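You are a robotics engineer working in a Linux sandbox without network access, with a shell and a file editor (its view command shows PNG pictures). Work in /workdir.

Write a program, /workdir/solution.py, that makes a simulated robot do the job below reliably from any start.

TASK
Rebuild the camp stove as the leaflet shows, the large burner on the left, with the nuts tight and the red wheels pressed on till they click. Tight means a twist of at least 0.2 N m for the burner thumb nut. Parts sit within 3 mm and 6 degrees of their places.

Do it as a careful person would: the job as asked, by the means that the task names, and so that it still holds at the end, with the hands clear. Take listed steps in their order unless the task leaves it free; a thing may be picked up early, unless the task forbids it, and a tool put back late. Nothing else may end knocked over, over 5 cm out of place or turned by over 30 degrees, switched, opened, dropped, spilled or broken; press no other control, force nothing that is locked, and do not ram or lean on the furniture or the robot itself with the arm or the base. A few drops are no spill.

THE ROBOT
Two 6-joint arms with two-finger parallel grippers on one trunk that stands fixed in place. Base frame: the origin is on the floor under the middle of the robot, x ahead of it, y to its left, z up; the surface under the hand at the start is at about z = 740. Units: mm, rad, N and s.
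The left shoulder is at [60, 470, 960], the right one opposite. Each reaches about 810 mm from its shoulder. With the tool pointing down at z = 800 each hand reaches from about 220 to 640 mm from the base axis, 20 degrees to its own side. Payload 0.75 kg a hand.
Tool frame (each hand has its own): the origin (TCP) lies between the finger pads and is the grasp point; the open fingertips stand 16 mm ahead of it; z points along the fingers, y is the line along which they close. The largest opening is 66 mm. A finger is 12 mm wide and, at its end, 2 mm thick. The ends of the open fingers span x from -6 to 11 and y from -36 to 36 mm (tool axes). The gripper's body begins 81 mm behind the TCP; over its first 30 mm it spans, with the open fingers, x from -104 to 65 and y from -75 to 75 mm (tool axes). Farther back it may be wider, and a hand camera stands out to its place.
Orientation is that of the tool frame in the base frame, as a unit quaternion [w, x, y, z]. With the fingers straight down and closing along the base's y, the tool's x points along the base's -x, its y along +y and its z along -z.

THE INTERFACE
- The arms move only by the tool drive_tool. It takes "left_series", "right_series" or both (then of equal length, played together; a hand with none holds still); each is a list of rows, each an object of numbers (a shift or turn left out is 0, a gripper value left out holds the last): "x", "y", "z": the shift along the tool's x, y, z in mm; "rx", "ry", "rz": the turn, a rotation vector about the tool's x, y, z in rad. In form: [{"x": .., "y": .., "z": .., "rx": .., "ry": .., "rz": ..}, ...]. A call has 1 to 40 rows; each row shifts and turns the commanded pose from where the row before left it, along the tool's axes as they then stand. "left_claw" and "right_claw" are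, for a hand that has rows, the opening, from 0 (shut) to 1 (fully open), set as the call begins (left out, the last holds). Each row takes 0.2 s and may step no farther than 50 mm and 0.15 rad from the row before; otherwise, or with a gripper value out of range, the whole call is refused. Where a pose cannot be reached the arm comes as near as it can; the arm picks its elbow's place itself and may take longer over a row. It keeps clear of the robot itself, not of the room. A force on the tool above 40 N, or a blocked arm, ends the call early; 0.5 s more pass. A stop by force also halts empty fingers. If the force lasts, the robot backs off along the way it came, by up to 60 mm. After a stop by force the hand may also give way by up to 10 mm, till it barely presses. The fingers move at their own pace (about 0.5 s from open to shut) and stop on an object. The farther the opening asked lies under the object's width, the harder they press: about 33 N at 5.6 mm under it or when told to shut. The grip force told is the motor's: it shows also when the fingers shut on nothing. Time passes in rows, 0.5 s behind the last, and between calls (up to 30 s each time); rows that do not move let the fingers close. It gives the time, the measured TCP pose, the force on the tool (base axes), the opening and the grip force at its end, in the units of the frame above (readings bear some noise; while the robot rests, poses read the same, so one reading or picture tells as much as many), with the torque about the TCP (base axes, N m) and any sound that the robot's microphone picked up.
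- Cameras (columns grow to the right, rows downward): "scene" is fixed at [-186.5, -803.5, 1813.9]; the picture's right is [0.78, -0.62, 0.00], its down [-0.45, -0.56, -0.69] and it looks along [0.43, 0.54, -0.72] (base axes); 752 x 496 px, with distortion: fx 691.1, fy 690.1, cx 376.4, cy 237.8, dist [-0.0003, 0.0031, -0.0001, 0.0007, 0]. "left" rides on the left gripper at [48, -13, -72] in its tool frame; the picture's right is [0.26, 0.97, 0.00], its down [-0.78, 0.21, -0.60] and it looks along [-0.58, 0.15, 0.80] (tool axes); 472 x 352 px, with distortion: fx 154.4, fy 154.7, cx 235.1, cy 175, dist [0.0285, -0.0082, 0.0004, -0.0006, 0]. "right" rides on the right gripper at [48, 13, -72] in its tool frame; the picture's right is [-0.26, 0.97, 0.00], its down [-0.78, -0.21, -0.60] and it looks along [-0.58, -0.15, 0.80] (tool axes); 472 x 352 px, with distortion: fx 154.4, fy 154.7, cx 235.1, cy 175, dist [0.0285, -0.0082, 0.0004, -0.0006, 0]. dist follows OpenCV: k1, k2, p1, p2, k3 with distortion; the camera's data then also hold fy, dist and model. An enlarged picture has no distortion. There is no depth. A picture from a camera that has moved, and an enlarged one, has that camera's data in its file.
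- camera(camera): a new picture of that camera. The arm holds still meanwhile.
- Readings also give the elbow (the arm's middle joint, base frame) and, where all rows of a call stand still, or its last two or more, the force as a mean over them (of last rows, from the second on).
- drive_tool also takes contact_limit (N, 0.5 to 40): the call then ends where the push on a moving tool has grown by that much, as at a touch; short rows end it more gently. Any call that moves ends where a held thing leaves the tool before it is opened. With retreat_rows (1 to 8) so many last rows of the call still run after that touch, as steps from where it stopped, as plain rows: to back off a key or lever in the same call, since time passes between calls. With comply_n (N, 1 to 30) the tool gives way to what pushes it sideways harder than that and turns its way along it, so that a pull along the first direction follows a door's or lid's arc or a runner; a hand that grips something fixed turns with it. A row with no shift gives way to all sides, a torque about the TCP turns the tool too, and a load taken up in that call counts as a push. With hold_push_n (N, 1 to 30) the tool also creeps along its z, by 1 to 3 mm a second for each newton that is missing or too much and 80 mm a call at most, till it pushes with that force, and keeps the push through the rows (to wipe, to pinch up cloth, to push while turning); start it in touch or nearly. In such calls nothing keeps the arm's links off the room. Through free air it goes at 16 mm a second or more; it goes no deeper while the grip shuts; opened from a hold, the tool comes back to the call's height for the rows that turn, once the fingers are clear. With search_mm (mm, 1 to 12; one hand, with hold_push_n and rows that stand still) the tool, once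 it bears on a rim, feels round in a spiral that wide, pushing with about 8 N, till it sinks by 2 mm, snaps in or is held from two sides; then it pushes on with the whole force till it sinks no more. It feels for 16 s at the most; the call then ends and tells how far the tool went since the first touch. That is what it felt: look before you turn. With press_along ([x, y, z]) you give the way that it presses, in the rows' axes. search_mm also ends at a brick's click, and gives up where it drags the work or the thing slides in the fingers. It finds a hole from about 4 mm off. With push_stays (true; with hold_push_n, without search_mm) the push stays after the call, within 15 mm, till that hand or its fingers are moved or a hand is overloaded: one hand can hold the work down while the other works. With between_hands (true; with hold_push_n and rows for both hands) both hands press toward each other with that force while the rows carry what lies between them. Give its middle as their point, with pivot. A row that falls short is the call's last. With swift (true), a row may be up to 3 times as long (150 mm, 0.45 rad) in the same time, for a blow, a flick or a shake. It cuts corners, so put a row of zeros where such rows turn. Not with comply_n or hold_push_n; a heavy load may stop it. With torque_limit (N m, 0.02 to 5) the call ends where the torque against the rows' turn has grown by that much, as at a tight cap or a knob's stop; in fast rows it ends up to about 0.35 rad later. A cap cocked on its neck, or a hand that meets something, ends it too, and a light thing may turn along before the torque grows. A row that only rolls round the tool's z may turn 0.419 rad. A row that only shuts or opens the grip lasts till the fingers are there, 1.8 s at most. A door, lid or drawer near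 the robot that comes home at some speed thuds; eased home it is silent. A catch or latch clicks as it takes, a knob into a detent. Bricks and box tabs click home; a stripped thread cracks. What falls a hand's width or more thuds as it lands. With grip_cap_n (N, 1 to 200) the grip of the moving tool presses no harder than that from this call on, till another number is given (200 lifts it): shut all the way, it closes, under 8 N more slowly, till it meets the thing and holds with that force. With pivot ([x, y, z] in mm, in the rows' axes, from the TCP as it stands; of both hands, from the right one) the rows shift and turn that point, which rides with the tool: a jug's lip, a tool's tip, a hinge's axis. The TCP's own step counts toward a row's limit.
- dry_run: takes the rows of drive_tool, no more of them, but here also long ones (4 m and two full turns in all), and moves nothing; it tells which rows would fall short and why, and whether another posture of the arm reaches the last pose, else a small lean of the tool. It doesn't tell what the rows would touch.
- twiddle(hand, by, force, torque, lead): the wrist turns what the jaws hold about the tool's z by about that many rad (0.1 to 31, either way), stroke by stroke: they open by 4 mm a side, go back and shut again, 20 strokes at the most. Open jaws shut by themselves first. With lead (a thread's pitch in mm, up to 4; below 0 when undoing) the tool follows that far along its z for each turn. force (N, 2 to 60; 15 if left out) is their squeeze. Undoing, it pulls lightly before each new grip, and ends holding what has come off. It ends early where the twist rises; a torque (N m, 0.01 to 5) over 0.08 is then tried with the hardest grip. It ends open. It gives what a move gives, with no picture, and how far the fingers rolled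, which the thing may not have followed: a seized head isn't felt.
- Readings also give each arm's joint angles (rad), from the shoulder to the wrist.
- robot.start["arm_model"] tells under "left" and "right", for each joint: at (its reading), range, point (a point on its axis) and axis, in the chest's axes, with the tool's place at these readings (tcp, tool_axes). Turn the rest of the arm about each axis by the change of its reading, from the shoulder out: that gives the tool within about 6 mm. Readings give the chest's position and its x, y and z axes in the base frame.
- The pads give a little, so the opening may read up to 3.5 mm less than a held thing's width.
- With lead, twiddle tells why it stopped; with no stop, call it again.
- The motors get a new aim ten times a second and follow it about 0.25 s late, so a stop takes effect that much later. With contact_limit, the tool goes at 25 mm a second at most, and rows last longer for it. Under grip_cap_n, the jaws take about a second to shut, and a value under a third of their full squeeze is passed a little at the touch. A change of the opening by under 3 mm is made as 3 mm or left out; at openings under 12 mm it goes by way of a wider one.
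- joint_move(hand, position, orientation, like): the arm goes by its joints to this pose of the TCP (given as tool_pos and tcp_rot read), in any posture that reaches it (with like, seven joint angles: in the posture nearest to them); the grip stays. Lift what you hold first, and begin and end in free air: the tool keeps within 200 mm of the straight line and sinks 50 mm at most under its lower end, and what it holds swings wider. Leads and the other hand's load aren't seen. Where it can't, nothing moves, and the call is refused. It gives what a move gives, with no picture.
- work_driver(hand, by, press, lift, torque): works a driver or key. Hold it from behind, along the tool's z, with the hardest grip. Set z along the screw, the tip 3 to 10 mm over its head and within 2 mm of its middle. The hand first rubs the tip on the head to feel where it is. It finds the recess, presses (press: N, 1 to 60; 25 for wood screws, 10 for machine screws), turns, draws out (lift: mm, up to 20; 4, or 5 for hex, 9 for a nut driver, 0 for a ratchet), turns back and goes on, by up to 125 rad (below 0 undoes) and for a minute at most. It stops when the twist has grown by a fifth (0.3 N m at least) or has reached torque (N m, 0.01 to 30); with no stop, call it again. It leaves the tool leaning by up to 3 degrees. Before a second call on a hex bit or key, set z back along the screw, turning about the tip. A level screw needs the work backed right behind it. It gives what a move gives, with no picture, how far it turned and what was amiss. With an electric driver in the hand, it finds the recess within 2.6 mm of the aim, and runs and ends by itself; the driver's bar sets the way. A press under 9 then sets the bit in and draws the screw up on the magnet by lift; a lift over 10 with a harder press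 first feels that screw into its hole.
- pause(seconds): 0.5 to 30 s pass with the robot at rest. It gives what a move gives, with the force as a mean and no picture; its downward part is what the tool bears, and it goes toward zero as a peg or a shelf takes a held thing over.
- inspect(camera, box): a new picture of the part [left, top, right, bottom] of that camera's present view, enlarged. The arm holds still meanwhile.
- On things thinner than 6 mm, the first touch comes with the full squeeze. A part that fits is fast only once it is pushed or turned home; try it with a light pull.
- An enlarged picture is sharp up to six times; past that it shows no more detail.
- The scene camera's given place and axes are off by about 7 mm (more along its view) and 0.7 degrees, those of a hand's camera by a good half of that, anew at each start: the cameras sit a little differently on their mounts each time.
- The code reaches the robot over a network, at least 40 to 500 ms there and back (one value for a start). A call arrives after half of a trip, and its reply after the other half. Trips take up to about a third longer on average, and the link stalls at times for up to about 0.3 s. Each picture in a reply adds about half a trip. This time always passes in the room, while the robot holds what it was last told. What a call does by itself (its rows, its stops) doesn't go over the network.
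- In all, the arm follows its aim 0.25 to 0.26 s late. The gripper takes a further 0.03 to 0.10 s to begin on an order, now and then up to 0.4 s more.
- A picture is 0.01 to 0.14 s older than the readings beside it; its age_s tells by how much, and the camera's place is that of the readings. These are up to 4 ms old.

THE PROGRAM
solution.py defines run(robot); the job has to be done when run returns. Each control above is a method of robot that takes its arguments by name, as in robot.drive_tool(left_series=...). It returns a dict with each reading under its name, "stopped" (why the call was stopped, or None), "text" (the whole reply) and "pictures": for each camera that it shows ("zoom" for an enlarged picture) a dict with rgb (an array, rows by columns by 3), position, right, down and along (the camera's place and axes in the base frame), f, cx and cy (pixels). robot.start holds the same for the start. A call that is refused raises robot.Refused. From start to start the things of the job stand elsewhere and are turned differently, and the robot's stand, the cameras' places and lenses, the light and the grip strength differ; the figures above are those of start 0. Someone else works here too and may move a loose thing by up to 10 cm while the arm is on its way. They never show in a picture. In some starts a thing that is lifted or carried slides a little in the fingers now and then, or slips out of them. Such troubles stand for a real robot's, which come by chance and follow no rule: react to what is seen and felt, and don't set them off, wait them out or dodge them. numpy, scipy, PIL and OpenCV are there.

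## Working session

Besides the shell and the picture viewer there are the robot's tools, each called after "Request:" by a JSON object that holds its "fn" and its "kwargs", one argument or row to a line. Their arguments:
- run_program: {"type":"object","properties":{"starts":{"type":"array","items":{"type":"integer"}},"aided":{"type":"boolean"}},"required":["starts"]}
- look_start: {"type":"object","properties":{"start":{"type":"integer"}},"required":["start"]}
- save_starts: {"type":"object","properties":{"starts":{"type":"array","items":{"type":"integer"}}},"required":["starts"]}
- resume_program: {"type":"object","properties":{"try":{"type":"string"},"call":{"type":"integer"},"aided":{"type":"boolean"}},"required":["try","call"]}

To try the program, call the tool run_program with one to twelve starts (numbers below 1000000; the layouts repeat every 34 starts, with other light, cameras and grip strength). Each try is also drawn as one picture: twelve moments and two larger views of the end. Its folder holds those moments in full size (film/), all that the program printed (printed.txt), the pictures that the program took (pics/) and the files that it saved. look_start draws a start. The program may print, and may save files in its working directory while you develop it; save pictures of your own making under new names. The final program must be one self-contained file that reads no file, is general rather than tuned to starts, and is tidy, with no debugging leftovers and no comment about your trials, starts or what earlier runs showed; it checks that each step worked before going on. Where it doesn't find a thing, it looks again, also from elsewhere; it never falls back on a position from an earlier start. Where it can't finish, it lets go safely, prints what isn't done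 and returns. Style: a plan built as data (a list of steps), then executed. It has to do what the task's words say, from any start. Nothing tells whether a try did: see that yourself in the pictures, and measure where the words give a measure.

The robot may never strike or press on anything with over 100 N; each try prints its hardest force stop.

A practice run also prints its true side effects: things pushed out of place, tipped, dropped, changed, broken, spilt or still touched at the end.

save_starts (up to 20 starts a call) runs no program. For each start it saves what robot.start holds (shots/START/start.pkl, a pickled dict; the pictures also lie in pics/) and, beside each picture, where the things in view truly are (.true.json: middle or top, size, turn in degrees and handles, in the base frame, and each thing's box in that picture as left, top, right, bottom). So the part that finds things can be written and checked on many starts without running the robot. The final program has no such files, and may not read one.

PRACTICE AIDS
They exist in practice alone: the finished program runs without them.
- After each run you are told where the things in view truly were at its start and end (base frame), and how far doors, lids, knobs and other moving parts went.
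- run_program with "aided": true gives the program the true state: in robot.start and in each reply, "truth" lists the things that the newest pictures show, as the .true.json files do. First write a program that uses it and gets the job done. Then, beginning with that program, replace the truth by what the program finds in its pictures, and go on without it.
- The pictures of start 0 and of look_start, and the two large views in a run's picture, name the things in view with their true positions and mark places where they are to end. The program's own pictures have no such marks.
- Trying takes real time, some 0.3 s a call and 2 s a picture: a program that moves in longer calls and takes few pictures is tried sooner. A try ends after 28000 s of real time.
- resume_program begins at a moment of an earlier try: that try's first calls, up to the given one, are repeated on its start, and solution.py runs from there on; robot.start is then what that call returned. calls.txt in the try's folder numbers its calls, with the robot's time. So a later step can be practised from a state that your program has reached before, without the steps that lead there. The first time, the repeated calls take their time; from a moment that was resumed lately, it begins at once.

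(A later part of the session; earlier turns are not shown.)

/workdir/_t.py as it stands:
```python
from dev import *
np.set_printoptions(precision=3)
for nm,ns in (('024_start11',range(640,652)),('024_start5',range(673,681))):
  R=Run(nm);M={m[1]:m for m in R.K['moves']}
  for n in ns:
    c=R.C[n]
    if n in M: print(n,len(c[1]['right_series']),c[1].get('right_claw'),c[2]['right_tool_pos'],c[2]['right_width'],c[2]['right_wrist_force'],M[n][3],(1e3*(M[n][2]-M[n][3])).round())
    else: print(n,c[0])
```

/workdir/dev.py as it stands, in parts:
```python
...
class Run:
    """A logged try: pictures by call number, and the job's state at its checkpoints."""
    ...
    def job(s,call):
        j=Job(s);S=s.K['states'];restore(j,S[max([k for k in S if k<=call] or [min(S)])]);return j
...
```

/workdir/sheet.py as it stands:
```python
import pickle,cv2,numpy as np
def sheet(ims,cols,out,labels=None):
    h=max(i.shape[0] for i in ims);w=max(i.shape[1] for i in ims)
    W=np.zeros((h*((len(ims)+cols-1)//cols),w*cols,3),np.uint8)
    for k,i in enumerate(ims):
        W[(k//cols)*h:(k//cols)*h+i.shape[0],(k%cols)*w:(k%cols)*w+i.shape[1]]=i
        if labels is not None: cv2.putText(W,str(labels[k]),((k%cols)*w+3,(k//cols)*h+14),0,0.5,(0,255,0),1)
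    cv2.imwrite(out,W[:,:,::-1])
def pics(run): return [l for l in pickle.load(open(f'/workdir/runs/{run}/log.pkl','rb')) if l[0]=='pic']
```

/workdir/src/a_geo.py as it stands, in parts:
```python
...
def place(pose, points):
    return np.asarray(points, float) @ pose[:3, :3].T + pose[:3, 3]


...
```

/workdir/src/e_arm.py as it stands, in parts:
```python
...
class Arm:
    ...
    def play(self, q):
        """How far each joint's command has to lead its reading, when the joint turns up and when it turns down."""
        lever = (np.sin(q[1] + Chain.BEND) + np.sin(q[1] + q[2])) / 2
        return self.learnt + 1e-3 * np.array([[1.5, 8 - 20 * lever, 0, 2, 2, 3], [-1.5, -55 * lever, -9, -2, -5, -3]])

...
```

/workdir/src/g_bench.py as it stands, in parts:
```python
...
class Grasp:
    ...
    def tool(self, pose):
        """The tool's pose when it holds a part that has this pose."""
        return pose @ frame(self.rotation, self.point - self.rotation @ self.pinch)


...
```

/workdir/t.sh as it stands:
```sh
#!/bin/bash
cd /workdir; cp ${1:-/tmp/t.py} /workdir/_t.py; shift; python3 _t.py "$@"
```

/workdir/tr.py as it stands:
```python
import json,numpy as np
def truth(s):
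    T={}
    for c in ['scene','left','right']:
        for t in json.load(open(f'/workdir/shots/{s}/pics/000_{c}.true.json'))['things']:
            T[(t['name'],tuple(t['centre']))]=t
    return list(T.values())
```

```bash
cd /workdir; cat src/i_job.py
```

```text
# ---------------------------------------------------------------- picking and placing

class Handler(Scout):
    """Picks parts up, carries them and puts them down."""

    HOVER = 55.0

    def __init__(self, robot):
        super().__init__(robot)
        self.last_seen = None

    @staticmethod
    def levelled(part):
        """The part's pose, laid flat where it can only be lying flat."""
        tilt = angle_between(UP, part.pose[:3, 2])
        if tilt < 0.02 + 1.6 / part.kind.radius and not part.kind.extras or tilt < 0.025:
            return upright(part.middle - part.kind.height / 2 * UP, yaw_of(part.pose) if part.kind.extras else 0.0)
        return part.pose if part.kind.extras else unspun(part.pose)

    def look_closely(self, arm, part):
        """Correct the pose of a loose part from where the hand now is."""
        others = [other for other in self.bench.loose if other is not part and not other.kind.extras]
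        view = arm.look(place(part.pose, part.kind.hull(12)))
        found = examine([view.without(others)], part, 6)
        say('  close look', part.kind.name, found.score, found.middle, found.middle - part.middle, np.degrees(angle_between(UP, found.pose[:3, 2])))  #dev
        self.last_seen = part.middle
        if found.score < 0.4:
            self.bench.loose.remove(part)
            raise Trouble(f"the {part.kind.name} is not where it was")
        part.pose = self.levelled(found)

    def descend(self, arm, goal, point):
        """Come straight down from hovering to the goal."""
        arm.go(shifted(goal, 42 * UP), shifted(goal, 30 * UP), pace=15, rest=0)
        arm.settle(goal, point, 20, 14, 1.5)
        arm.sink(goal, point, 5)

    def ascend(self, arm, **options):
        arm.go(shifted(arm.pose, 12 * UP), pace=6, rest=0)
        arm.rise(self.HOVER - 12, **options)

    @staticmethod
    def holds(arm, kind):
        return kind.grip - 5.5 < arm.opening < kind.grip + 2.5

    def pick(self, arm, part, grasp):
        kind = part.kind
        self.travel(arm, shifted(grasp.tool(part.pose), self.HOVER * UP), opening=grasp.opening)
        for _ in range(3):
            self.look_closely(arm, part)
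            grasp = self.bench.best_grasp(arm, kind, part.pose, grasp.lean, self.bench.judge(part))
            if grasp is None:
                raise Trouble(f"the {kind.name} needs another grasp")
            goal = grasp.tool(part.pose)
            away = step_between(arm.pose, shifted(goal, self.HOVER * UP))
            if length(away[:3]) < 15 and length(away[3:]) < 0.35:
                break
            self.travel(arm, shifted(goal, self.HOVER * UP))
        self.descend(arm, goal, grasp.pinch)
        if arm.miss(goal, grasp.pinch)[2] > 4:
            raise Trouble(f"the fingers did not get down to the {kind.name}")
        arm.grip(0)
        say('  gripped', arm.opening, kind.grip, arm.miss(goal, grasp.pinch))  #dev
        if not self.holds(arm, kind):
            raise Trouble(f"the fingers missed the {kind.name}")
        held = inverse(arm.pose) @ part.pose @ upright((0, 0, 0), grasp.heading)
        held[1, 3] = 0.0
        arm.load, arm.grasp = Part(kind, held), grasp
        self.bench.loose.remove(part)
        self.ascend(arm, rest=0)

    def look_in_hand(self, arm, view):
        """Correct the pose of the part in the fingers."""
        load = arm.load
        sight, was = [(view, load.kind.shape)], view.tool @ load.pose
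        _KEEP.setdefault('hand', []).append((view.call, load.kind.name, load.pose.copy()))  #dev
        still = fit(sight, was, [1.5, .4, 1, .005, .02, .01], 1.5)
        slid = best_fit([fit(sight, nudged(was, [x, 0, z, 0, 0, 0]), [5, .4, 4, .005, .15, .02], 2.5, was)
                         for x, z in ((0, 0), (-5, 0), (5, 0), (0, -4))])
        found = slid if slid.score > 1.15 * still.score else still
        say('  in hand', still.score, slid.score, found.count, step_between(view.tool @ load.pose, found.pose) * [1, 1, 1, 57, 57, 57], arm.opening)  #dev
        if found.score < 0.25 or not self.holds(arm, load.kind):
            raise Trouble(f"the {load.kind.name} has slipped")
        load.pose = inverse(view.tool) @ found.pose

    @staticmethod
    def tool_for(arm, grasp, goal):
        """The tool's pose that brings the held part to the goal, as near to the grasp's as can be."""
        rotation, held = grasp.tool(goal)[:3, :3], arm.load.pose
        if arm.load.kind.extras:
            return goal @ upright((0, 0, 0), grasp.heading) @ inverse(held)
        rotation = shortest_turn(rotation @ held[:3, 2], goal[:3, 2]) @ rotation
        return frame(rotation, goal[:3, 3] - rotation @ held[:3, 3])

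    def carry(self, arm, goal, height):
        """Bring the held part to a height above the goal. Gives the grasp that it will have there."""
        grasp = self.bench.best_grasp(arm, arm.load.kind, goal, arm.grasp.lean, self.bench.judge())
        if grasp is None:
            raise Trouble(f"no room to put the {arm.load.kind.name} down")
        self.travel(arm, shifted(self.tool_for(arm, grasp, goal), height * UP))
        return grasp

    def let_go(self, arm):
        kind, self.last_seen = arm.load.kind, place(arm.pose, arm.load.middle)
        arm.load = None
        arm.grip(min(kind.grip + 10, Arm.FULL_OPENING))
        self.ascend(arm)

    def set_down(self, arm, rest):
        """Put the held part down on a free spot."""
        kind = arm.load.kind
        goal = self.tool_for(arm, self.carry(arm, rest, self.HOVER), rest)
        self.descend(arm, shifted(goal, -1.0 * UP), arm.load.pose[:3, 3])
        self.bench.loose.append(Part(kind, rest))
        self.let_go(arm)

    def put_aside(self, arm):
        """Put the held part down on the nearest spot that has room for it and for the hand."""
        cost, here = self.bench.judge(), place(arm.pose, arm.load.middle)
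        for rest in sorted(self.bench.resting_places(arm.load), key=lambda rest: length(rest[:3, 3] - here)):
            grasp = self.bench.best_grasp(arm, arm.load.kind, rest, arm.grasp.lean, cost)
            if grasp and grasp.cost < 4:
                return self.set_down(arm, rest)
        raise Trouble(f"no free spot for the {arm.load.kind.name}")

    def drag(self, arm, part, poke, rest):
        """Draw a part along the table with the fingertips."""
        self.travel(arm, shifted(poke.tool(upright(part.pose[:3, 3])), self.HOVER * UP), opening=0)
        self.look_closely(arm, part)
        self.descend(arm, shifted(poke.tool(upright(part.pose[:3, 3])), -4 * UP), poke.pinch)
        goal = shifted(poke.tool(rest), -7 * UP)
        arm.go(shifted(arm.pose, -3 * UP), goal, pace=6, free=False)
        say('  dragged', arm.miss(goal, poke.pinch), arm.force)  #dev
        part.pose = shifted(rest, arm.miss(goal, poke.pinch) * [1, 1, 0])
        self.ascend(arm)
        self.look_closely(arm, part)

    def fetch(self, kind, goal):
        """Get a part of this kind into a hand that can take it to the goal. Gives the arm."""
        for _ in range(5):
            parts = [part for part in self.bench.loose if part.kind is kind]
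            if not parts:
                raise Trouble(f"no {kind.name} is to be seen")
            part, arm, grasp, rest = self.bench.transfer(self.arms, parts, goal)
            say('fetch', kind.name, arm.side, type(grasp).__name__, grasp.lean, part.middle, 'direct' if rest is goal else rest[:3, 3])  #dev
            if isinstance(grasp, Poke):
                self.drag(arm, part, grasp, rest)
                continue
            self.pick(arm, part, grasp)
            if rest is goal:
                return arm
            self.set_down(arm, rest)
        raise Trouble(f"the {kind.name} does not come within reach")


# ---------------------------------------------------------------- the steps of the job

class Job(Handler):
    """Carries out the steps of the plan."""

    TRIES = 6
    THREAD, NOTCH = 6.0, 0.06
    SNUG, TIGHT, AMPLE = 0.12, 0.2, 0.34

    def look_at_seat(self, arm, kind, seat):
        return arm.look(place(self.bench.stove @ seat, np.vstack([kind.hull(10), circle(62, -seat[2, 3])])))

    def seat_miss(self, view, kind, seat, proud=0.0):
        """How far a part lies from its seat (shift and turn, in the seat's axes); None if it isn't there."""
        goal = self.local_stove(view, Part(kind, seat)) @ seat
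        spread = [3, 3, 3, .03, .03, .08] if kind.extras else [1, 1, 3, .03, .03, .03]
        fits = [fit([(view, kind.shape)], shifted(goal, z * UP), spread, 2) for z in np.arange(0, proud + 3.1, 3)]
        found = rated([view], kind, best_fit(fits))
        say('  on seat', kind.name, found.score, step_between(goal, found.pose) * [1, 1, 1, 57, 57, 57])  #dev
        return step_between(goal, found.pose) if found.score > 0.26 else None

    def seated(self, view, kind, seat, proud):
        """Whether the view shows a part on its seat, or at most proud (mm) above it."""
        miss = self.seat_miss(view, kind, seat, proud)
        return miss is not None and length(miss[:2]) < 2.5 and -4 < miss[2] < proud + 3 and abs(miss[5]) < 0.08

    def lower_onto(self, arm, seat, entry, proud):
        """Line the held part up over its seat and lower it. Tells whether it got there."""
        bench, kind = self.bench, arm.load.kind
        grasp = self.carry(arm, bench.stove @ seat, entry + 16)
        held = place(arm.pose @ arm.load.pose, kind.hull(10))
        self.look_in_hand(arm, arm.look(held))
        view = arm.look(np.vstack([held, place(bench.stove @ seat, circle(62, -seat[2, 3]))]))
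        target = self.local_stove(view.without([Part(kind, view.tool @ arm.load.pose)])) @ seat
        goal, point = self.tool_for(arm, grasp, target), arm.load.pose[:3, 3]
        arm.settle(goal, point, entry + 9, entry + 3)
        if kind.extras:
            arm.settle(goal, point, 25, 17)
        arm.sink(shifted(goal, (proud - 0.5) * UP), point, 10)
        self.look_in_hand(arm, arm.look(place(arm.pose @ arm.load.pose, kind.hull(10))))
        miss = place(arm.pose, arm.load.pose[:3, 3]) - target[:3, 3]
        say('  arrived', miss)  #dev
        return length(miss[:2]) < 3.5 and miss[2] < proud + 4

    def stack(self, kind, seat, entry, proud=0.0):
        """Slide a part down over what stands entry (mm) above its seat, until it rests proud (mm) of the seat."""
        bench = self.bench
        if bench.fitted_at(seat):
            return
        arm = self.fetch(kind, bench.stove @ seat)
        for _ in range(3):
            if self.lower_onto(arm, seat, entry, proud):
                break
            arm.rise(max(place(bench.stove @ seat, (entry + 16) * UP)[2] - place(arm.pose, arm.load.pose[:3, 3])[2], 5))
        else:
            raise Trouble(f"the {kind.name} does not go on")
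        self.let_go(arm)
        if not self.seated(self.look_at_seat(arm, kind, seat), kind, seat, proud):
            raise Trouble(f"the {kind.name} is not on its seat")
        bench.fitted.append(Part(kind, seat))

    def find_nut(self, arm, kind, seat):
        """The nut's seat as the hand sees it, and how high the nut still stands above it."""
        view = self.look_at_seat(arm, kind, seat)
        miss = self.seat_miss(view, kind, seat, self.THREAD)
        if miss is None or length(miss[:2]) > 3:
            self.bench.fitted.remove(self.bench.fitted_at(seat))
            raise Trouble(f"the {kind.name} is not on its stud")
        return self.local_stove(view) @ seat, miss[2]

    def is_tight(self, twists):
        """Whether the nut has resisted with the full twist for long enough."""
        peaks = np.array([max(twists[max(k - 8, 0):k + 1]) for k in range(len(twists))])
        return (peaks > self.TIGHT).sum() * self.NOTCH > 2.5 or sum(twist > self.AMPLE for twist in twists) > 3

    def stroke(self, arm, way, grasp, twists):
        """Turn the nut along the way, notch by notch where it resists, and go back. Gives the angle turned."""
        arm.grip(0)
        say('   grip', arm.opening, arm.miss(way[0], grasp.pinch), arm.twist)  #dev
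        if not self.holds(arm, KINDS["thumb nut"]):
            raise Trouble("the fingers missed the thumb nut")
        done, first = 0, len(twists)
        while done < len(way) - 1 and not self.is_tight(twists):
            poses = way[done + 1:done + (2 if max(twists[-9:]) > self.SNUG else 15)]
            arm.follow(poses[::-2][::-1], free=False, rest=0)
            done += len(poses)
            twists.append(arm.twist / np.cos(grasp.lean))
            if length(arm.miss(way[done], grasp.pinch)[:2]) > 3:
                break
        say('   stroke', done, arm.miss(way[done], grasp.pinch), arm.force, [round(100 * twist) for twist in twists[first:]])  #dev
        arm.grip(grasp.opening)
        arm.follow([shifted(pose, 3 * UP) for pose in way[:done + 1:2][::-1]], rest=0)
        return done * self.NOTCH

    def tighten(self, kind, seat, entry):
        """Run a nut down its stud stroke by stroke, and turn it on until it is tight."""
        self.stack(kind, seat, entry, self.THREAD)
        arm, grasps = self.bench.sweep(self.arms, self.bench.fitted_at(seat), self.NOTCH)
        say('tighten', arm.side, grasps[0].lean, len(grasps))  #dev
        self.travel(arm, shifted(grasps[0].tool(self.bench.stove @ seat), self.HOVER * UP), opening=grasps[0].opening)
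        twists, turned, looked = [0.0], 0.0, -np.inf
        while not self.is_tight(twists):
            if turned > 75:
                raise Trouble(f"the {kind.name} does not come tight")
            if turned > looked + 5:
                (nut, height), looked = self.find_nut(arm, kind, seat), turned
            way = [shifted(grasp.tool(nut), (0.6 * height - 1) * UP) for grasp in grasps]
            if turned:
                arm.go(way[0], pace=5, free=False)
            else:
                self.descend(arm, way[0], grasps[0].pinch)
            turned += self.stroke(arm, way, grasps[0], twists)
        say('tight after', turned)  #dev
        self.ascend(arm)
        if self.find_nut(arm, kind, seat)[1] > 2:
            raise Trouble(f"the {kind.name} binds before it is down")

    def press_on(self, kind, seat, entry):
        """Press a wheel down its spindle with the shut fingertips until it clicks."""
        bench = self.bench
        self.stack(kind, seat, entry, 1.0)
        cost = bench.judge(bench.fitted_at(seat))
        options = [(poke, arm) for arm in self.arms for poke in bench.pokes(arm, kind, bench.stove @ seat, cost)]
        if not options:
            raise Trouble(f"no hand can press the {kind.name}")
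        poke, arm = min(options, key=lambda option: option[0].cost)
        self.travel(arm, shifted(poke.tool(bench.stove @ seat), self.HOVER * UP), opening=0)
        goal = poke.tool(self.local_stove(self.look_at_seat(arm, kind, seat)) @ seat)
        self.descend(arm, shifted(goal, UP), poke.pinch)
        for push in range(6):
            arm.bear_down(4)
            say('  pressed', arm.miss(goal, poke.pinch), arm.force)  #dev
            if push >= 2 and "snap" in arm.sounds:
                break
        arm.sounds.clear()
        self.ascend(arm, opening=50)
        if not self.seated(self.look_at_seat(arm, kind, seat), kind, seat, 0.0):
            bench.fitted.remove(bench.fitted_at(seat))
            raise Trouble(f"the {kind.name} is not home")

    def free_hands(self):
        """Lift the hands clear of things and put down what they hold."""
        reading = self.robot.pause(seconds=0.5)
        for arm in self.arms:
            arm.take(reading)
            if arm.load and not self.holds(arm, arm.load.kind):
                self.last_seen, arm.load = place(arm.pose, arm.load.middle), None
            if arm.pose[2, 3] < 930:
                if not arm.load:
                    arm.grip(arm.opening + 10)
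                arm.rise(75)
            arm.jump(arm.pose)
        for arm in self.arms:
            if arm.load:
                self.put_aside(arm)

    def recover(self, step):
        """After trouble: free the hands and make sure of where the stove and the parts are."""
        bench = self.bench
        self.free_hands()
        if not bench.table_points:
            return
        self.refind_stove()
        if step.arguments and step.arguments[0] in bench.missing() and not bench.fitted_at(step.arguments[1]):
            kind, seat = step.arguments[:2]
            proud = self.THREAD if step.action == "tighten" else 0.0
            if self.seated(next(self.views_of((bench.stove @ seat)[:3, 3], 70)), kind, seat, proud):
                bench.fitted.append(Part(kind, seat))
        if bench.missing():
            self.search(bench.stove[:3, 3] if self.last_seen is None else self.last_seen * [1, 1, 0] + BOARD * UP)

    def attempt(self, step):
        """Carry a step out, trying again after trouble. Tells whether it worked."""
        say('STEP', step.text)  #dev
        for attempt in range(self.TRIES):
            try:
                if attempt:
                    self.recover(step)
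                getattr(self, step.action)(*step.arguments)
                return True
            except Trouble as trouble:
                say('TROUBLE', trouble)  #dev
                print(f"{step.text}: {trouble}")
        return False

    def withdraw(self):
        """Take both hands away from the work, empty and open."""
        for _ in range(3):
            try:
                self.free_hands()
                for arm in self.arms:
                    self.park(arm)
                    arm.grip(Arm.FULL_OPENING)
                return
            except Trouble as trouble:
                print(f"withdrawing: {trouble}")
```

```bash
cd /workdir; cat dev.py tplan.py; ls runs | tail -30; ls ex; df -h . | tail -1
```

```text
import glob,pickle,json,time
_KEEP={};_N=[0,0]
def say(*a): pass
for _f in sorted(glob.glob('/workdir/src/[a-y]_*.py')): exec(compile(open(_f).read(),_f,'exec'))
from sheet import sheet,pics
from tr import truth
np.set_printoptions(suppress=True,linewidth=200,precision=2)
def draw(view,shape,pose,k=1,im=None,col=(0,255,0),gam=0.7):
    if im is None:
        im=cv2.resize(((view.rgb/255.)**gam*255).astype(np.uint8),None,fx=k,fy=k,interpolation=cv2.INTER_CUBIC)
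        m=cv2.resize(view.free,None,fx=k,fy=k,interpolation=cv2.INTER_NEAREST)==0
        im[m,2]=im[m,2]//2+70
    if shape is not None:
      _,uv,_,_=trace(view,outline_in(view,shape,pose),pose)
      for u,v in (uv+0.5)*k-0.5:
        im[int(round(v)),int(round(u))]=col
    return im
def stove_truth(s):
    b=[t for t in truth(s%34) if t['name']=='stove body'][0]
    return upright([*b['centre'][:2],787],np.radians(b['yaw']))@frame(None,[0,15,0])
import pickle as _pickle
_w=open('/workdir/wrap.py').read();exec(_w[_w.index('def _state'):_w.index('_RESUME = None')])
class Run:
    """A logged try: pictures by call number, and the job's state at its checkpoints."""
    def __init__(s,name):
        s.d=sorted(glob.glob(f'/workdir/runs/{name}*'))[0];s.C,s.K=pickle.load(open(s.d+'/log.pkl','rb'))
        F=sorted((f for f in glob.glob(s.d+'/pics/*.png') if not f.split('/')[-1].startswith('000_')),key=lambda f:int(f.split('/')[-1].split('_')[0]))
        N=[n for n,c in enumerate(s.C) if c[0] in('camera','inspect') and isinstance(c[2],dict)]
        s.F=dict(zip(N,F[-len(N):]))
        s.start=dict(s.C[0][2]);s.start['pictures']={c:dict(p,rgb=np.zeros((352,472,3),np.uint8)) for c,p in s.start['pictures'].items()}
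    def job(s,call):
        j=Job(s);S=s.K['states'];restore(j,S[max([k for k in S if k<=call] or [min(S)])]);return j
    def picture(s,n): return dict(list(s.C[n][2]['pictures'].values())[0],rgb=cv2.imread(s.F[n])[:,:,::-1].copy())
    def view(s,n,job=None):
        job=job or s.job(n);side=s.C[n][1]['camera'];a=job.arms[side=='right'];v=View(s.picture(n))
        v.opening=[c[2][side+'_width'] for c in s.C[:n+1] if isinstance(c[2],dict) and side+'_width' in c[2]][-1]
        v.q=a.told.joints(v.told@inverse(a.CAMERAS[side]));v.arm=a;return a.mask(v)
from dev import *
import sys
NM={'large burner dish':'large dish','small burner dish':'small dish','large burner plate':'large plate','small burner plate':'small plate','burner thumb nut':'thumb nut','gas control wheel':'red wheel'}
LF=[(713,76),(682,-106),(702,78),(675,-34),(703,-158),(720,56),(760,-33),(734,-62),(740,16),(713,-105),(765,-20),(761,11),(723,-178),(693,-85),(831,-35),(688,-82),(741,-78),(713,-22),(681,77),(758,-91),(780,60),(765,-22),(781,-30),(719,55),(783,-15),(803,93),(732,-159),(770,-116),(718,-81),(734,35),(761,-184),(772,-55),(735,-75),(699,-20)]
class R: pass
def setup(n):
    r=R();r.start=pickle.load(open(f'shots/{n}/start.pkl','rb'));A=[Arm(r,s,r.start) for s in('left','right')];b=Bench();b.stove=stove_truth(n);b.leaflet=upright([LF[n][0]-10,LF[n][1],740]);b.stove[2,3]=787.5;b.seen[:]=1
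    for t in truth(n):
        k=KINDS.get(NM.get(t['name'],t['name']))
        if k: b.loose.append(Part(k,upright(np.array(t['centre'])-[0,0,k.height/2],np.radians(t['yaw']) if k.extras else 0)))
    b.table_points=[p.middle for p in b.loose]+list(place(b.stove,STOVE_RIM))+list(place(b.leaflet,LEAFLET_CORNERS[:2]))
    return r,A,b
if __name__=='__main__':
  for n in map(int,sys.argv[1:]) if sys.argv[1:] else range(34):
    r,A,b=setup(n)
    out=[];t0=time.time();C=[0]
    import dev;dev.say=lambda *a:C.__setitem__(0,a[-1])
    for nm,z in [('dish',5.4),('ribbed ring',17.4),('plain ring',25.4),('ribbed ring',33.4),('plate',41.4),('thumb nut',49.4),('pan support',0),('red wheel',4)]:
        for size,x in BURNER_X.items():
            k=KINDS.get(nm) or KINDS[size+' '+nm];loc=upright([x,-90 if 'wheel' in nm else 0,z],np.pi/4 if k.extras else 0);T=b.stove@loc
            P=[p for p in b.loose if p.kind is k]
            if not P: out.append('-')
            else:
              s=''
              try:
                for _ in range(3):
                    p,a,g,goal=b.transfer(A,P,T);s+=f'{a.side[0]}{g.lean*100:.0f}'+(f'({size[0]} {nm} {C[0]:.0f})' if C[0]>8 else '')
                    if goal is T: break
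                    p.pose=goal;s+=f'>{goal[:3,3].round()}>'
                b.loose.remove(p)
              except Trouble:
                c=b.judge(P[0]);s+=f'[{size[0]} {nm} NONE picks {len(b.grasps(A,k,P[0].pose,c))} puts {len(b.grasps(A,k,T,c))}]';b.loose.remove(P[0])
              out.append(s)
            b.fitted.append(Part(k,loc))
    print(n,round(time.time()-t0),' '.join(out))
009_start6
009_start8
010_start4
011_start29
012_start3
013_start3
014_start3
015_start3
016_start3
017_start3
018_start3
019_start3
020_start3
021_start3
022_start3
023_start10
023_start11
023_start3
024_start0
024_start1
024_start10
024_start11
024_start12
024_start13
024_start2
024_start4
024_start5
024_start6
024_start7
024_start8
e1.py
e2.py
e3.py
e4.py
e5.py
e6.py
e7.py
e8.py
/dev/vda        252G  3.1G   79G   4% /
```

```bash
cd /workdir; for r in runs/024_*; do echo $r $(grep -c TROUBLE $r/say.txt); grep TROUBLE $r/say.txt | cut -c1-110 | head -8; done; grep -n "stroke\|tighten\|on seat thumb\|tight after" runs/024_start5/say.txt | cut -c1-260 | sed -n 1,40p
```

```text
runs/024_start0 6
[309 610s] TROUBLE the thumb nut is not on its stud
[320 631s] TROUBLE the thumb nut is not on its stud
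[331 653s] TROUBLE the thumb nut is not on its stud
[342 674s] TROUBLE the thumb nut is not on its stud
[353 696s] TROUBLE the thumb nut is not on its stud
[364 718s] TROUBLE the thumb nut is not on its stud
runs/024_start1 9
[141 278s] TROUBLE the large ribbed ring has slipped
[194 374s] TROUBLE the small ribbed ring is not on its seat
[245 464s] TROUBLE the large plain ring does not go on
[433 832s] TROUBLE the thumb nut is not on its stud
[463 899s] TROUBLE the thumb nut is not on its stud
[493 966s] TROUBLE the thumb nut is not on its stud
[504 989s] TROUBLE the thumb nut is not on its stud
[515 1012s] TROUBLE the thumb nut is not on its stud
runs/024_start10 3
[781 1496s] TROUBLE the right arm stopped: stopped in row 8 (right hand): the held thing left the tool; the co
[840 1618s] TROUBLE the right arm stopped: stopped in row 5 (right hand): the held thing left the tool; the co
[866 1670s] TROUBLE the right arm stopped: stopped in row 4 (right hand): the held thing left the tool; the co
runs/024_start11 2
[168 307s] TROUBLE the left arm stopped: stopped in row 1 (left hand): the force on the tool passed its limit 
[650 1197s] TROUBLE the fingers missed the thumb nut
runs/024_start12 6
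[182 371s] TROUBLE out of the right arm's reach
[191 396s] TROUBLE out of the right arm's reach
[200 420s] TROUBLE out of the right arm's reach
[209 445s] TROUBLE out of the right arm's reach
[221 476s] TROUBLE the small plain ring is not where it was
[234 510s] TROUBLE the small plain ring is not where it was
runs/024_start13 2
[166 320s] TROUBLE the fingers missed the large plain ring
[177 348s] TROUBLE the large plain ring is not where it was
runs/024_start2 7
[161 351s] TROUBLE the small ribbed ring has slipped
[336 735s] TROUBLE the thumb nut is not on its seat
[347 757s] TROUBLE the thumb nut is not on its stud
[358 781s] TROUBLE the thumb nut is not on its stud
[369 804s] TROUBLE the thumb nut is not on its stud
[380 827s] TROUBLE the thumb nut is not on its stud
[391 850s] TROUBLE the thumb nut is not on its stud
runs/024_start4 8
[114 234s] TROUBLE the small dish is not on its seat
[244 499s] TROUBLE the right arm stopped: stopped in row 4 (right hand): the held thing left the tool; the com
[764 1504s] TROUBLE no hand can bring the pan support to its place
[771 1515s] TROUBLE no hand can bring the pan support to its place
[776 1522s] TROUBLE no hand can bring the pan support to its place
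[781 1529s] TROUBLE no hand can bring the pan support to its place
[786 1536s] TROUBLE no hand can bring the pan support to its place
[791 1543s] TROUBLE no hand can bring the pan support to its place
runs/024_start5 4
[132 299s] TROUBLE the large ribbed ring has slipped
[238 545s] TROUBLE the fingers did not get down to the large ribbed ring
[249 580s] TROUBLE the large ribbed ring is not where it was
[679 1526s] TROUBLE the fingers missed the thumb nut
runs/024_start6 1
[152 292s] TROUBLE no way for the right arm
runs/024_start7 0
runs/024_start8 0
234:[377 857s]   on seat thumb nut 0.74 [ 0.11 -0.14  6.12 -0.16 -0.19 -0.01]
235:[377 857s] tighten left 0.70 37
237:[379 863s]   on seat thumb nut 0.59 [ 0.73 -0.27  6.29 -0.11  0.03  0.01]
241:[386 878s]    stroke 36 [ 1.54  1.52 -2.73] [-13.5   7.7  -0.9] [2, -10, 1]
243:[393 896s]    stroke 36 [1.64 0.31 1.61] [-11.3   4.7   0.6] [-3, -13, 8]
245:[400 913s]    stroke 36 [ 2.09  2.07 -0.3 ] [-14.5   7.8   0.6] [-12, -10, 0]
247:[403 920s]   on seat thumb nut 0.66 [-0.08  0.18  4.54 -0.21 -0.04  0.  ]
250:[408 932s]    stroke 36 [ 2.52  2.69 -0.49] [-14.8   8.1   0.6] [4, -10, -1]
252:[415 949s]    stroke 36 [ 2.25  2.62 -1.22] [-13.5   6.3   0. ] [-2, -12, 5]
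254:[422 966s]    stroke 36 [ 2.21  2.39 -1.08] [-14.3   8.4   1.3] [-11, -3, 4]
256:[425 973s]   on seat thumb nut 0.61 [-0.05  0.04  3.6  -0.25  0.05 -0.  ]
259:[429 983s]    stroke 28 [ 1.31  3.02 -2.98] [-11.9   9.2   2. ] [-7, -7]
261:[435 997s]    stroke 28 [1.36 3.   0.27] [-11.8   9.3   2.6] [-11, -14]
263:[441 1012s]    stroke 28 [1.53 3.39 0.16] [-12.    9.2   2.6] [-10, -16]
265:[444 1018s]   on seat thumb nut 0.63 [-0.06  0.24  2.67 -0.3  -0.2   0.  ]
268:[449 1029s]    stroke 36 [2.86 1.92 2.68] [-13.3   8.    1.8] [-8, -18, -1]
270:[455 1044s]    stroke 28 [ 1.51  3.57 -0.46] [-11.2   9.3   2.2] [-13, -9]
272:[461 1059s]    stroke 28 [ 1.19  3.26 -2.6 ] [-9.4  6.6  0. ] [-7, -5]
274:[464 1065s]   on seat thumb nut 0.65 [ 0.09 -0.04  1.96 -0.17 -0.13  0.  ]
277:[468 1075s]    stroke 28 [ 0.9   3.56 -1.58] [-9.8  7.6  1.8] [-6, -18]
279:[475 1091s]    stroke 36 [2.16 2.1  0.8 ] [-16.6  10.1   2.7] [-14, -15, 2]
281:[481 1107s]    stroke 28 [ 1.    3.08 -2.19] [-10.2   6.6   0.8] [-7, -14]
283:[484 1112s]   on seat thumb nut 0.59 [ 0.08 -0.01  1.05 -0.24 -0.26  0.  ]
286:[489 1124s]    stroke 36 [ 2.1   2.56 -1.24] [-14.    8.6   0. ] [-11, -5, -3]
288:[496 1141s]    stroke 36 [2.39 2.32 0.28] [-17.3  11.1   2.5] [-6, -13, -8]
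290:[503 1158s]    stroke 36 [ 2.24  2.3  -0.84] [-13.2   9.8   0.8] [-15, -22, 0]
292:[506 1165s]   on seat thumb nut 0.60 [ 0.04  0.19 -0.04 -0.15 -0.29  0.  ]
295:[511 1177s]    stroke 36 [ 1.77  1.79 -0.65] [-17.5  10.6   1. ] [-11, -7, 15]
297:[551 1236s]    stroke 36 [2.47 1.14 1.01] [-16.   10.9   1.1] [19, 16, 21, 18, 14, 30, 22, 9, 17, 35, 19, 28, 35, 20, 19, 7, 10, -2, -7, 3, 21, 33, 25, 24, 21, 17, 12, 9, 18, 0, 10, 18, 30, 33, 39, 36]
298:[553 1243s] tight after 39.84
300:[556 1247s]   on seat thumb nut 0.71 [ 0.56 -0.87  0.64 -0.6  -0.04  0.01]
315:[579 1294s]   on seat thumb nut 0.60 [-0.14  0.16  5.43  0.2   0.45  0.06]
316:[579 1294s] tighten right 0.56 47
318:[581 1300s]   on seat thumb nut 0.69 [ 0.53  0.3   5.8   0.26 -0.22  0.07]
322:[592 1323s]    stroke 46 [-0.94  1.12 -3.54] [ -9.3 -13.6  -3.2] [-2, -11, -6, -3]
324:[600 1344s]    stroke 46 [-1.96 -0.17 -5.5 ] [-13.2 -16.   -3.2] [-8, -11, -6, -7]
326:[603 1351s]   on seat thumb nut 0.66 [ 0.12  0.3   4.87 -0.02  0.17 -0.  ]
329:[609 1365s]    stroke 46 [-0.33  1.93  1.52] [ -9.5 -12.2  -0.4] [-10, -14, 6, 9]
331:[620 1390s]    stroke 46 [-0.27  2.13  0.43] [-10.5 -10.6  -0.8] [-7, -12, 13, 14, 1, 8, -2]
333:[623 1398s]   on seat thumb nut 0.62 [ 0.22  0.35  4.02  0.22 -0.04  0.  ]
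```

```bash
cd /workdir; for r in 7 8 13 6; do echo == $r; grep "stroke\|tighten\|on seat thumb\|tight after" runs/024_start$r/say.txt | grep -B3 -A1 "tight after" | cut -c1-330; grep "tighten " runs/024_start$r/say.txt; done; grep -n "" runs/024_start6/say.txt | grep -B8 "no way" | cut -c1-200
```

```text
== 7
[433 888s]    stroke 28 [-0.48  3.1   1.23] [-6.8  7.5  2.5] [-11, -5]
[438 899s]    stroke 14 [-2.8   2.28  1.88] [ 3.6 -7.   2.7] [9]
[465 934s]    stroke 36 [ 0.09  2.46 -0.54] [-12.7  10.9  -1.1] [17, 25, 28, 26, 32, 31, 32, 35, 33, 34, 31, 33, 20, 18, 24, 13, 9, 4, 9, 16, 37, 36, 35]
[467 940s] tight after 39.24
[470 944s]   on seat thumb nut 0.67 [ 0.37 -0.38  0.72 -0.46 -0.29 -0.  ]
--
[593 1224s]    stroke 50 [-0.36  1.56 -1.09] [13.9 14.3 -1.7] [8, 2, 8, 8]
[596 1232s]   on seat thumb nut 0.73 [ 0.1   0.08  0.22  0.2  -0.23  0.04]
[618 1261s]    stroke 46 [-1.2   1.17 -2.28] [15.  13.8 -3.4] [11, 23, 27, 29, 25, 24, 27, 28, 28, 28, 32, 33, 33, 29, 34, 32, 36, 37, 38, 38]
[620 1268s] tight after 38.76
[623 1271s]   on seat thumb nut 0.78 [ 0.14  0.16  0.15  0.16 -0.01 -0.03]
[304 602s] tighten left 0.30 51
[490 983s] tighten right 0.00 51
== 8
[454 830s]    stroke 46 [2.29 2.   1.59] [-13.9   8.4  -0.7] [18, 14, 17, 15, 6, 9, 1, -5, 7, 20, 15, 11, 7, 7, 13, 6, -2, -7, 4, 15, 27, 16, 18, 10, 7, 6, 1, -2, 6, 16, 23, 29, 22]
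[457 837s]   on seat thumb nut 0.69 [-0.01  0.03 -0.23 -0.36 -0.4  -0.  ]
[480 861s]    stroke 21 [1.42 0.36 2.67] [10.5 -7.6  1. ] [18, 16, 22, 18, 10, 13, 6, -2, 13, 20, 29, 15, 25, 9, 4, 2, -9, 7, 14, 14, 16]
[482 866s] tight after 41.46
[485 869s]   on seat thumb nut 0.62 [ 0.39 -0.36  0.53 -0.72 -0.31  0.01]
--
[626 1160s]    stroke 39 [-0.59  1.2  -0.11] [-10.7 -15.9  -0.4] [-3, 10, 25]
[669 1208s]    stroke 39 [-1.37  1.46  1.1 ] [-10.9 -16.1   1.3] [10, -2, 8, 22, 30, 15, 8, 4, 6, 2, -10, -4, 15, 23, 15, 8, 5, 1, 2, -5, -1, 12, 26, 18, 8, -1, 4, -3, -9, 10, 13, 16, 19, 9, 5, 11, 1, -7, 21]
[682 1226s]    stroke 9 [-0.36  1.34  1.03] [12.9  9.9 -2.4] [13, 12, 7, 11, 28, 21, 20, 17, 6]
[684 1229s] tight after 40.32
[687 1232s]   on seat thumb nut 0.66 [ 0.5   0.26  0.29  0.02 -0.67  0.02]
[304 546s] tighten left 0.42 49
[507 908s] tighten right 0.62 40
== 13
[473 930s]   on seat thumb nut 0.79 [-0.19  0.05 -0.16 -0.15 -0.03  0.01]
[514 977s]    stroke 39 [-2.81  1.46 -1.73] [ -8.1 -11.3  -0.9] [11, 13, 26, 27, 24, 29, 34, 29, 25, 25, 25, 27, 27, 24, 24, 29, 27, 24, 13, 17, 3, 4, 2, -6, 11, 8, 22, 20, 10, 11, 3, 1, 1, -2, 16, 21, 29, 29, 14]
[519 988s]    stroke 1 [ 0.08 -0.23 -1.22] [19.  13.6 -2.3] [29]
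[521 990s] tight after 40.20
[524 993s]   on seat thumb nut 0.80 [ 0.02  0.18 -0.08  0.04  0.18  0.03]
--
[668 1311s]   on seat thumb nut 0.80 [ 0.21  0.18  0.29  0.61 -0.57  0.01]
[707 1356s]    stroke 50 [ 0.69 -1.59  0.46] [ 4.6  0.2 -3.9] [22, 18, 18, 16, 20, 23, 18, 18, 22, 24, 23, 19, 18, 28, 20, 15, 11, 14, 10, 7, 11, 19, 20, 19, 25, 31, 24, 29, 26, 32, 23, 21, 17, 16, 12, 8, 8]
[716 1372s]    stroke 5 [-0.99  0.31 -0.66] [4.5 3.1 9.2] [26, 22, 19, 16, 2]
[718 1375s] tight after 39.30
[721 1378s]   on seat thumb nut 0.74 [0.11 0.26 0.23 0.15 0.22 0.07]
[340 652s] tighten right 0.50 46
[562 1070s] tighten right 0.00 51
== 6
[443 865s]   on seat thumb nut 0.60 [-0.49 -0.49  1.07 -0.42  0.12  0.  ]
[456 883s]    stroke 50 [1.39 1.15 0.8 ] [-12.1  13.8   0.4] [-7, 12, 23, 26, 24, 30, 29, 30, 35, 35, 35]
[467 901s]    stroke 7 [ 0.1  -0.6   1.56] [ 10.6 -13.9  -0.5] [26, 19, 14, 7, 16, 31, 35]
[469 904s] tight after 38.70
[472 907s]   on seat thumb nut 0.62 [-0.36 -0.24  0.92 -0.05  0.38 -0.04]
--
[683 1308s]    stroke 22 [1.37 0.11 1.88] [-15.6   5.9   1.5] [5, 27]
[709 1339s]    stroke 22 [1.22 0.53 1.45] [-16.9   8.3   2.3] [6, -2, -3, 6, 18, 14, 26, 31, 31, 31, 35, 38, 28, 24, 36, 9, 11, 9, 5, 5, 14, 28]
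[720 1354s]    stroke 7 [0.3 0.6 0.6] [ 9.6 -9.9 -1.2] [4, 0, -4, 4, 18, 18, 35]
[722 1356s] tight after 40.02
[725 1360s]   on seat thumb nut 0.62 [-0.69 -0.19 -0.1  -0.42  0.66  0.01]
[336 631s] tighten left 0.30 51
[499 962s] tighten left 0.80 23
93:[136 266s]   close look small ribbed ring 0.83 [ 470.05 -242.27  752.63] [0.04 1.56 1.29] 0.09
94:[139 271s]   down [ 0.05  1.64 -1.32] [-4.9 -5.1  4.5]
95:[140 273s]   gripped 39.50 40 [ 1.28  2.32 -1.02]
96:[144 281s]   in hand 0.84 0.85 144 [ 2.98  0.27 -0.64 -0.09 -0.83  0.  ] 39.50
97:[145 281s]   local stove 0.77 314 [-0.02 -0.11 -0.3  -0.02 -0.17  0.16]
98:[150 290s]   down [ 3.01  2.63 16.24] [-11.6 -12.2  11. ]
99:[151 290s]   in hand 0.29 0.50 140 [ 2.34  0.05  2.23 -0.25  9.25 -0.  ] 39.70
100:[151 290s]   arrived [ 4.82  4.03 18.03]
101:[152 292s] TROUBLE no way for the right arm
```

```bash
cd /workdir; grep -B14 -A3 "missed the thumb" runs/024_start11/say.txt | cut -c1-200; echo; grep -B9 -A1 "missed the thumb" runs/024_start5/say.txt | cut -c1-200; echo;  grep "stroke\|tighten\|on seat thumb\|tight after" runs/024_start10/say.txt | sed -n 38,62p| cut -c1-250; ls runs/024_start7; cat runs/024_start7/printed.txt | tail -20
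```

```text
[623 1143s]    stroke 36 [ 0.35  0.57 -0.46] [ -9.2 -14.8  -3.5] [-15, -5, -5]
[626 1149s]   local stove 0.77 497 [-0.73  1.68  0.69  0.08  0.2   0.92]
[626 1149s]   on seat thumb nut 0.60 [ 0.23  0.23  1.97  0.05 -0.06 -0.  ]
[626 1149s]   local stove 0.77 497 [-0.73  1.68  0.69  0.08  0.2   0.92]
[628 1152s]    grip 23.70 [0.19 0.83 6.24] -0.05
[631 1158s]    stroke 36 [1.47 0.57 5.56] [-13.  -15.7   0.6] [-10, -12, -11]
[635 1167s]    grip 23.50 [-0.01 -0.8   3.94] -0.03
[638 1173s]    stroke 36 [0.52 0.66 3.47] [-12.4 -15.1  -0.4] [-9, -6, -10]
[642 1182s]    grip 23.50 [-0.51 -1.06  2.75] 0.05
[645 1188s]    stroke 36 [ 0.05 -0.06  2.56] [-13.6 -15.4   0.5] [-11, -12, -4]
[648 1193s]   local stove 0.78 492 [-0.21  1.3   0.56  0.07  0.19  0.76]
[648 1193s]   on seat thumb nut 0.57 [ 0.37  0.28  1.13  0.39 -0.17 -0.  ]
[648 1193s]   local stove 0.78 492 [-0.21  1.3   0.56  0.07  0.19  0.76]
[650 1197s]    grip 0.00 [ 2.    2.12 11.36] -0.00
[650 1197s] TROUBLE the fingers missed the thumb nut
[658 1215s]   refound stove 0.75 1081 [-0.02  0.91  0.58 -0.11  0.12  0.72]
[658 1215s] tighten right 0.62 39
[661 1228s]   local stove 0.85 282 [-0.18  0.38  0.59  0.11  0.12  0.11]

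[658 1468s]    stroke 37 [-3.28  0.49 -3.79] [-12.3 -12.1  -0.4] [-5, -1, 8, 5, 1, 4, 5, -7, 4, -1, -19]
[662 1479s]    grip 23.50 [-0.29 -0.6   1.38] -0.05
[666 1488s]    stroke 46 [-0.09  0.48  0.77] [-1.3 -0.7  4.7] [-9, -8, -13, 7]
[670 1499s]    grip 23.80 [ 0.24 -0.54  4.81] -0.11
[674 1509s]    stroke 46 [0.44 0.09 4.14] [-11.8 -13.3   2.1] [-14, -6, -5, -5]
[677 1516s]   local stove 0.70 578 [ 1.21 -0.23  0.68  0.07  0.23 -0.22]
[677 1516s]   on seat thumb nut 0.61 [0.05 0.29 1.96 0.44 0.41 0.01]
[677 1516s]   local stove 0.70 578 [ 1.21 -0.23  0.68  0.07  0.23 -0.22]
[679 1526s]    grip 30.80 [-2.21 -1.11 -2.84] -0.08
[679 1526s] TROUBLE the fingers missed the thumb nut
[686 1539s]   refound stove 0.82 1131 [ 1.11 -0.59  0.37 -0.   -0.04 -0.12]

[499 1038s]    stroke 14 [ 3.01 -3.38 -1.79] [-11.5 -14.1   3.9] [-29]
[504 1048s]    stroke 14 [ 2.64 -3.73  1.04] [-6.5 -8.9  1.3] [-19]
[507 1054s]   on seat thumb nut 0.48 [ 0.79  1.26  1.27 -0.63 -0.28 -0.  ]
[511 1062s]    stroke 19 [ 0.99 -0.8   1.21] [-10.1 -13.3   3.3] [-24, -16]
[517 1074s]    stroke 19 [ 1.13 -0.8   3.  ] [ -9.4 -12.1   2.2] [-15, -9]
[523 1086s]    stroke 19 [ 0.96 -1.32 -1.6 ] [ -7.6 -12.    0.7] [-39, -28]
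[529 1099s]    stroke 19 [ 0.01 -1.55 -1.27] [ -7.1 -11.5  -0.4] [-39, -11]
[535 1111s]    stroke 19 [ 1.51 -1.29  0.34] [-11.5 -14.3   2.7] [-9, 8]
[538 1117s]   on seat thumb nut 0.47 [ 0.4   1.79  0.46 -0.74 -0.23 -0.02]
[542 1124s]    stroke 19 [ 2.3  -2.7  -0.58] [ -8.  -12.9   1. ] [4, 3]
[547 1135s]    stroke 14 [ 2.95 -1.83  0.93] [ -9.7 -12.    3.2] [-12]
[552 1146s]    stroke 14 [ 2.57 -1.83  1.43] [ -9.6 -11.1   3.5] [-10]
[558 1158s]    stroke 19 [ 4.01 -3.17  1.94] [-10.3 -13.3   2.5] [-2, 19]
[574 1182s]    stroke 19 [ 2.99 -3.19  0.92] [-10.4 -15.4   1.9] [-2, 13, 5, -5, -3, -9, 4, 7, 7, -4, -12, 11]
[577 1187s]   on seat thumb nut 0.49 [-0.    1.36  0.13 -0.34 -0.56 -0.  ]
[581 1195s]    stroke 19 [ 3.35 -2.57  0.29] [ -8.2 -12.9   1.7] [-6, 18]
[596 1217s]    stroke 19 [ 2.45 -2.54  0.9 ] [ -8.4 -14.3   1.8] [14, -1, 3, 8, -4, -11, -15, -10, -7, 10, 24]
[618 1247s]    stroke 18 [ 1.55 -2.69 -0.74] [-11.  -14.4   2.9] [3, 2, 2, 17, 19, -4, -3, 7, 0, -14, -10, -5, 4, 14, 14, 2, 9, 0]
[638 1274s]    stroke 16 [ 2.53 -2.25 -0.73] [-11.  -14.    3.6] [-16, 2, -10, -14, 6, 17, 16, 9, 0, -2, -9, -4, 1, 8, 19, 18]
[656 1299s]    stroke 14 [ 2.33 -1.98  1.99] [-10.  -11.9   4.7] [5, 6, 2, -16, -20, -6, 15, 4, 2, 2, -13, -7, -11, -6]
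[659 1304s]   on seat thumb nut 0.49 [ 0.48  1.61  0.33 -0.4  -0.35  0.  ]
[673 1323s]    stroke 19 [ 1.53 -2.58  0.93] [ -9.  -12.8   1.6] [2, 18, 4, -2, -19, -6, 7, 10, 1, -1, -3, 3]
[679 1335s]    stroke 19 [ 3.56 -2.78  2.07] [ -9.  -14.3   2.3] [-14, 20]
[696 1360s]    stroke 19 [ 3.49 -2.66  1.69] [-10.1 -14.3   2. ] [24, 15, 14, -3, -8, -23, -7, 5, 1, -7, 1, -1, 15]
[710 1381s]    stroke 19 [ 1.79 -2.63  2.77] [-10.1 -13.5   3.5] [12, -5, 9, 2, 5, -5, -10, 0, -8, 13]
calls.txt
film
film.png
log.pkl
pics
printed.txt
say.txt
solution.py
The stove is rebuilt.
```

```bash
cd /workdir; cat > /tmp/t.py <<'E'
from dev import *
r=Run('024_start11');j=r.job(640);a=j.arms[1]
for side,n,cmd,q,trav,learnt,load,rest in r.K['moves']:
    if 625<=n<=650: print(n,'pose',place(a.chain.tool(q),[6.6,0,15.3]),'cmd',place(a.chain.tool(cmd),[6.6,0,15.3]),'lead',(cmd-q)*1e3,'play',(a.play(q)*1e3)[:,1:3].ravel(),q[1:3],r.C[n][2]['right_wrist_force'])
print(a.learnt*1e3, learnt*1e3)
E
./t.sh
```

```text
625 pose [522.63 -55.47 847.49] cmd [526.12 -54.57 858.42] lead [ -4.47  -6.27 -19.39   8.42   7.49  -4.08] play [-11.29   2.79 -52.78 -14.76] [1.07 0.55] [-18.7, -11.0, -1.0]
627 pose [523.88 -55.05 848.2 ] cmd [526.33 -54.43 856.33] lead [-3.49 -9.1  -5.26  7.52  0.01 -5.41] play [-11.31   2.79 -52.85 -14.76] [1.07 0.53] [-6.4, -2.9, 1.2]
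628 pose [522.72 -55.12 848.03] cmd [526.33 -54.43 856.33] lead [ -3.41  -5.97 -12.6    4.26   0.51  -3.89] play [-11.3    2.79 -52.82 -14.76] [1.07 0.54] [-8.9, -6.3, 3.2]
629 pose [523.06 -55.   847.64] cmd [526.65 -51.83 872.62] lead [  2.6  -39.25   0.61  -7.18  -6.39   8.68] play [ -9.42   2.79 -47.67 -14.76] [0.77 1.14] [11.0, 8.6, 1.9]
630 pose [523.79 -55.49 847.56] cmd [525.3  -51.95 854.13] lead [  2.46   0.65 -21.22   2.27  10.89  -2.2 ] play [ -9.85   2.79 -48.83 -14.76] [0.82 1.04] [-9.4, -11.3, 2.0]
631 pose [524.   -55.37 847.35] cmd [524.62 -52.26 854.56] lead [  4.44  -2.41 -15.95  -5.45   6.79   9.66] play [-11.09   2.79 -52.24 -14.76] [1.02 0.65] [-13.0, -15.7, 0.6]
632 pose [522.25 -55.57 843.73] cmd [524.62 -52.26 854.56] lead [  0.85  -9.54 -14.35  -0.47   0.74  -2.95] play [-11.11   2.79 -52.3  -14.76] [1.03 0.65] [-12.6, -17.8, -0.5]
633 pose [522.09 -55.72 847.32] cmd [526.38 -54.6  858.02] lead [ -3.61   0.65 -33.45   3.77  13.24  -4.3 ] play [-11.27   2.79 -52.74 -14.76] [1.06 0.56] [-17.4, -10.3, -1.2]
634 pose [522.05 -56.65 845.71] cmd [524.9  -56.03 854.52] lead [ -3.04  -3.35 -19.92   4.11   9.31  -3.35] play [-11.28   2.79 -52.78 -14.76] [1.07 0.55] [-6.3, -4.2, 1.6]
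635 pose [522.52 -56.74 845.73] cmd [524.9  -56.03 854.52] lead [ -1.87  -8.2  -10.78   2.48   4.18  -4.08] play [-11.3    2.79 -52.83 -14.76] [1.07 0.54] [-8.9, -5.0, 0.4]
636 pose [521.97 -55.88 845.  ] cmd [526.69 -51.87 872.65] lead [  1.34 -41.36  -2.22  -1.66  -7.7    3.66] play [ -9.42   2.79 -47.66 -14.76] [0.77 1.14] [8.8, 7.8, 0.8]
637 pose [522.68 -55.57 845.08] cmd [525.23 -51.92 854.16] lead [  3.03  -1.16 -24.46  -3.59  13.28   5.93] play [ -9.84   2.79 -48.82 -14.76] [0.82 1.04] [-9.8, -10.9, 0.8]
638 pose [523.04 -55.28 845.26] cmd [524.63 -52.35 854.57] lead [  3.79   0.24 -27.49  -6.6   14.89  11.23] play [-11.07   2.79 -52.19 -14.76] [1.02 0.66] [-12.4, -15.1, -0.4]
639 pose [522.21 -55.86 843.83] cmd [524.63 -52.35 854.57] lead [  1.52  -9.34 -13.81  -2.39  -0.37  -1.48] play [-11.11   2.79 -52.29 -14.76] [1.03 0.65] [-13.9, -16.7, -0.7]
640 pose [522.12 -56.04 847.3 ] cmd [526.39 -54.57 857.99] lead [ -3.64   1.37 -34.26   5.44  12.76   1.07] play [-11.27   2.79 -52.73 -14.76] [1.06 0.56] [-17.4, -11.3, -0.8]
641 pose [521.27 -57.04 844.54] cmd [524.81 -55.77 854.74] lead [ -2.34  -8.24 -14.53   3.36   1.76   5.52] play [-11.3    2.79 -52.82 -14.76] [1.07 0.55] [-10.0, -6.3, 1.1]
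642 pose [522.01 -57.   844.54] cmd [524.81 -55.77 854.74] lead [ -1.42  -4.7  -22.31   1.52  10.06   3.77] play [-11.29   2.79 -52.79 -14.76] [1.07 0.55] [-15.0, -8.8, -0.2]
643 pose [521.79 -55.95 844.33] cmd [526.74 -51.78 872.6 ] lead [  2.57 -43.59   0.65  -5.99 -12.57   8.5 ] play [ -9.44   2.79 -47.71 -14.76] [0.77 1.13] [9.3, 6.9, 2.2]
644 pose [522.42 -55.7  844.26] cmd [525.19 -51.9  854.15] lead [  2.5   -8.38 -11.07  -6.47  -2.37   4.58] play [ -9.9    2.79 -48.97 -14.76] [0.83 1.03] [-11.9, -12.3, 1.8]
645 pose [522.58 -56.01 844.35] cmd [524.57 -52.31 854.56] lead [  3.82  -3.05 -23.52  -6.53   8.44   6.91] play [-11.08   2.79 -52.22 -14.76] [1.02 0.66] [-13.6, -15.4, 0.5]
646 pose [523.21 -55.13 844.43] cmd [524.57 -52.31 854.56] lead [  1.77  -9.12 -13.33  -0.63   4.81  -0.77] play [-11.11   2.79 -52.29 -14.76] [1.02 0.65] [3.2, 3.1, 2.3]
647 pose [522.36 -55.84 847.38] cmd [526.33 -54.52 857.98] lead [ -4.23   6.1  -43.12   6.82  20.88  -4.46] play [-11.25   2.79 -52.69 -14.76] [1.06 0.57] [-18.4, -11.1, -0.9]
649 pose [524.11 -54.59 851.51] cmd [527.29 -53.77 863.31] lead [ -3.75  -7.04 -21.23   6.39  10.09   1.31] play [-11.28   2.79 -52.76 -14.76] [1.06 0.54] [-4.1, -1.5, 0.8]
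650 pose [523.92 -54.33 852.52] cmd [527.29 -53.77 863.31] lead [ -3.88 -17.91   3.83   6.79  -7.93  -1.57] play [-11.31   2.79 -52.86 -14.76] [1.08 0.52] [-18.4, -11.4, -0.7]
[[ 0.81  0.24  2.79  2.43  3.59  0.89]
 [-1.43  0.92 -5.76 -0.72 -0.34 -0.59]] [[ 1.5   0.04  4.45  1.15  3.49  0.23]
 [-1.23 -1.39 -7.75 -1.38 -2.78 -0.82]]
```

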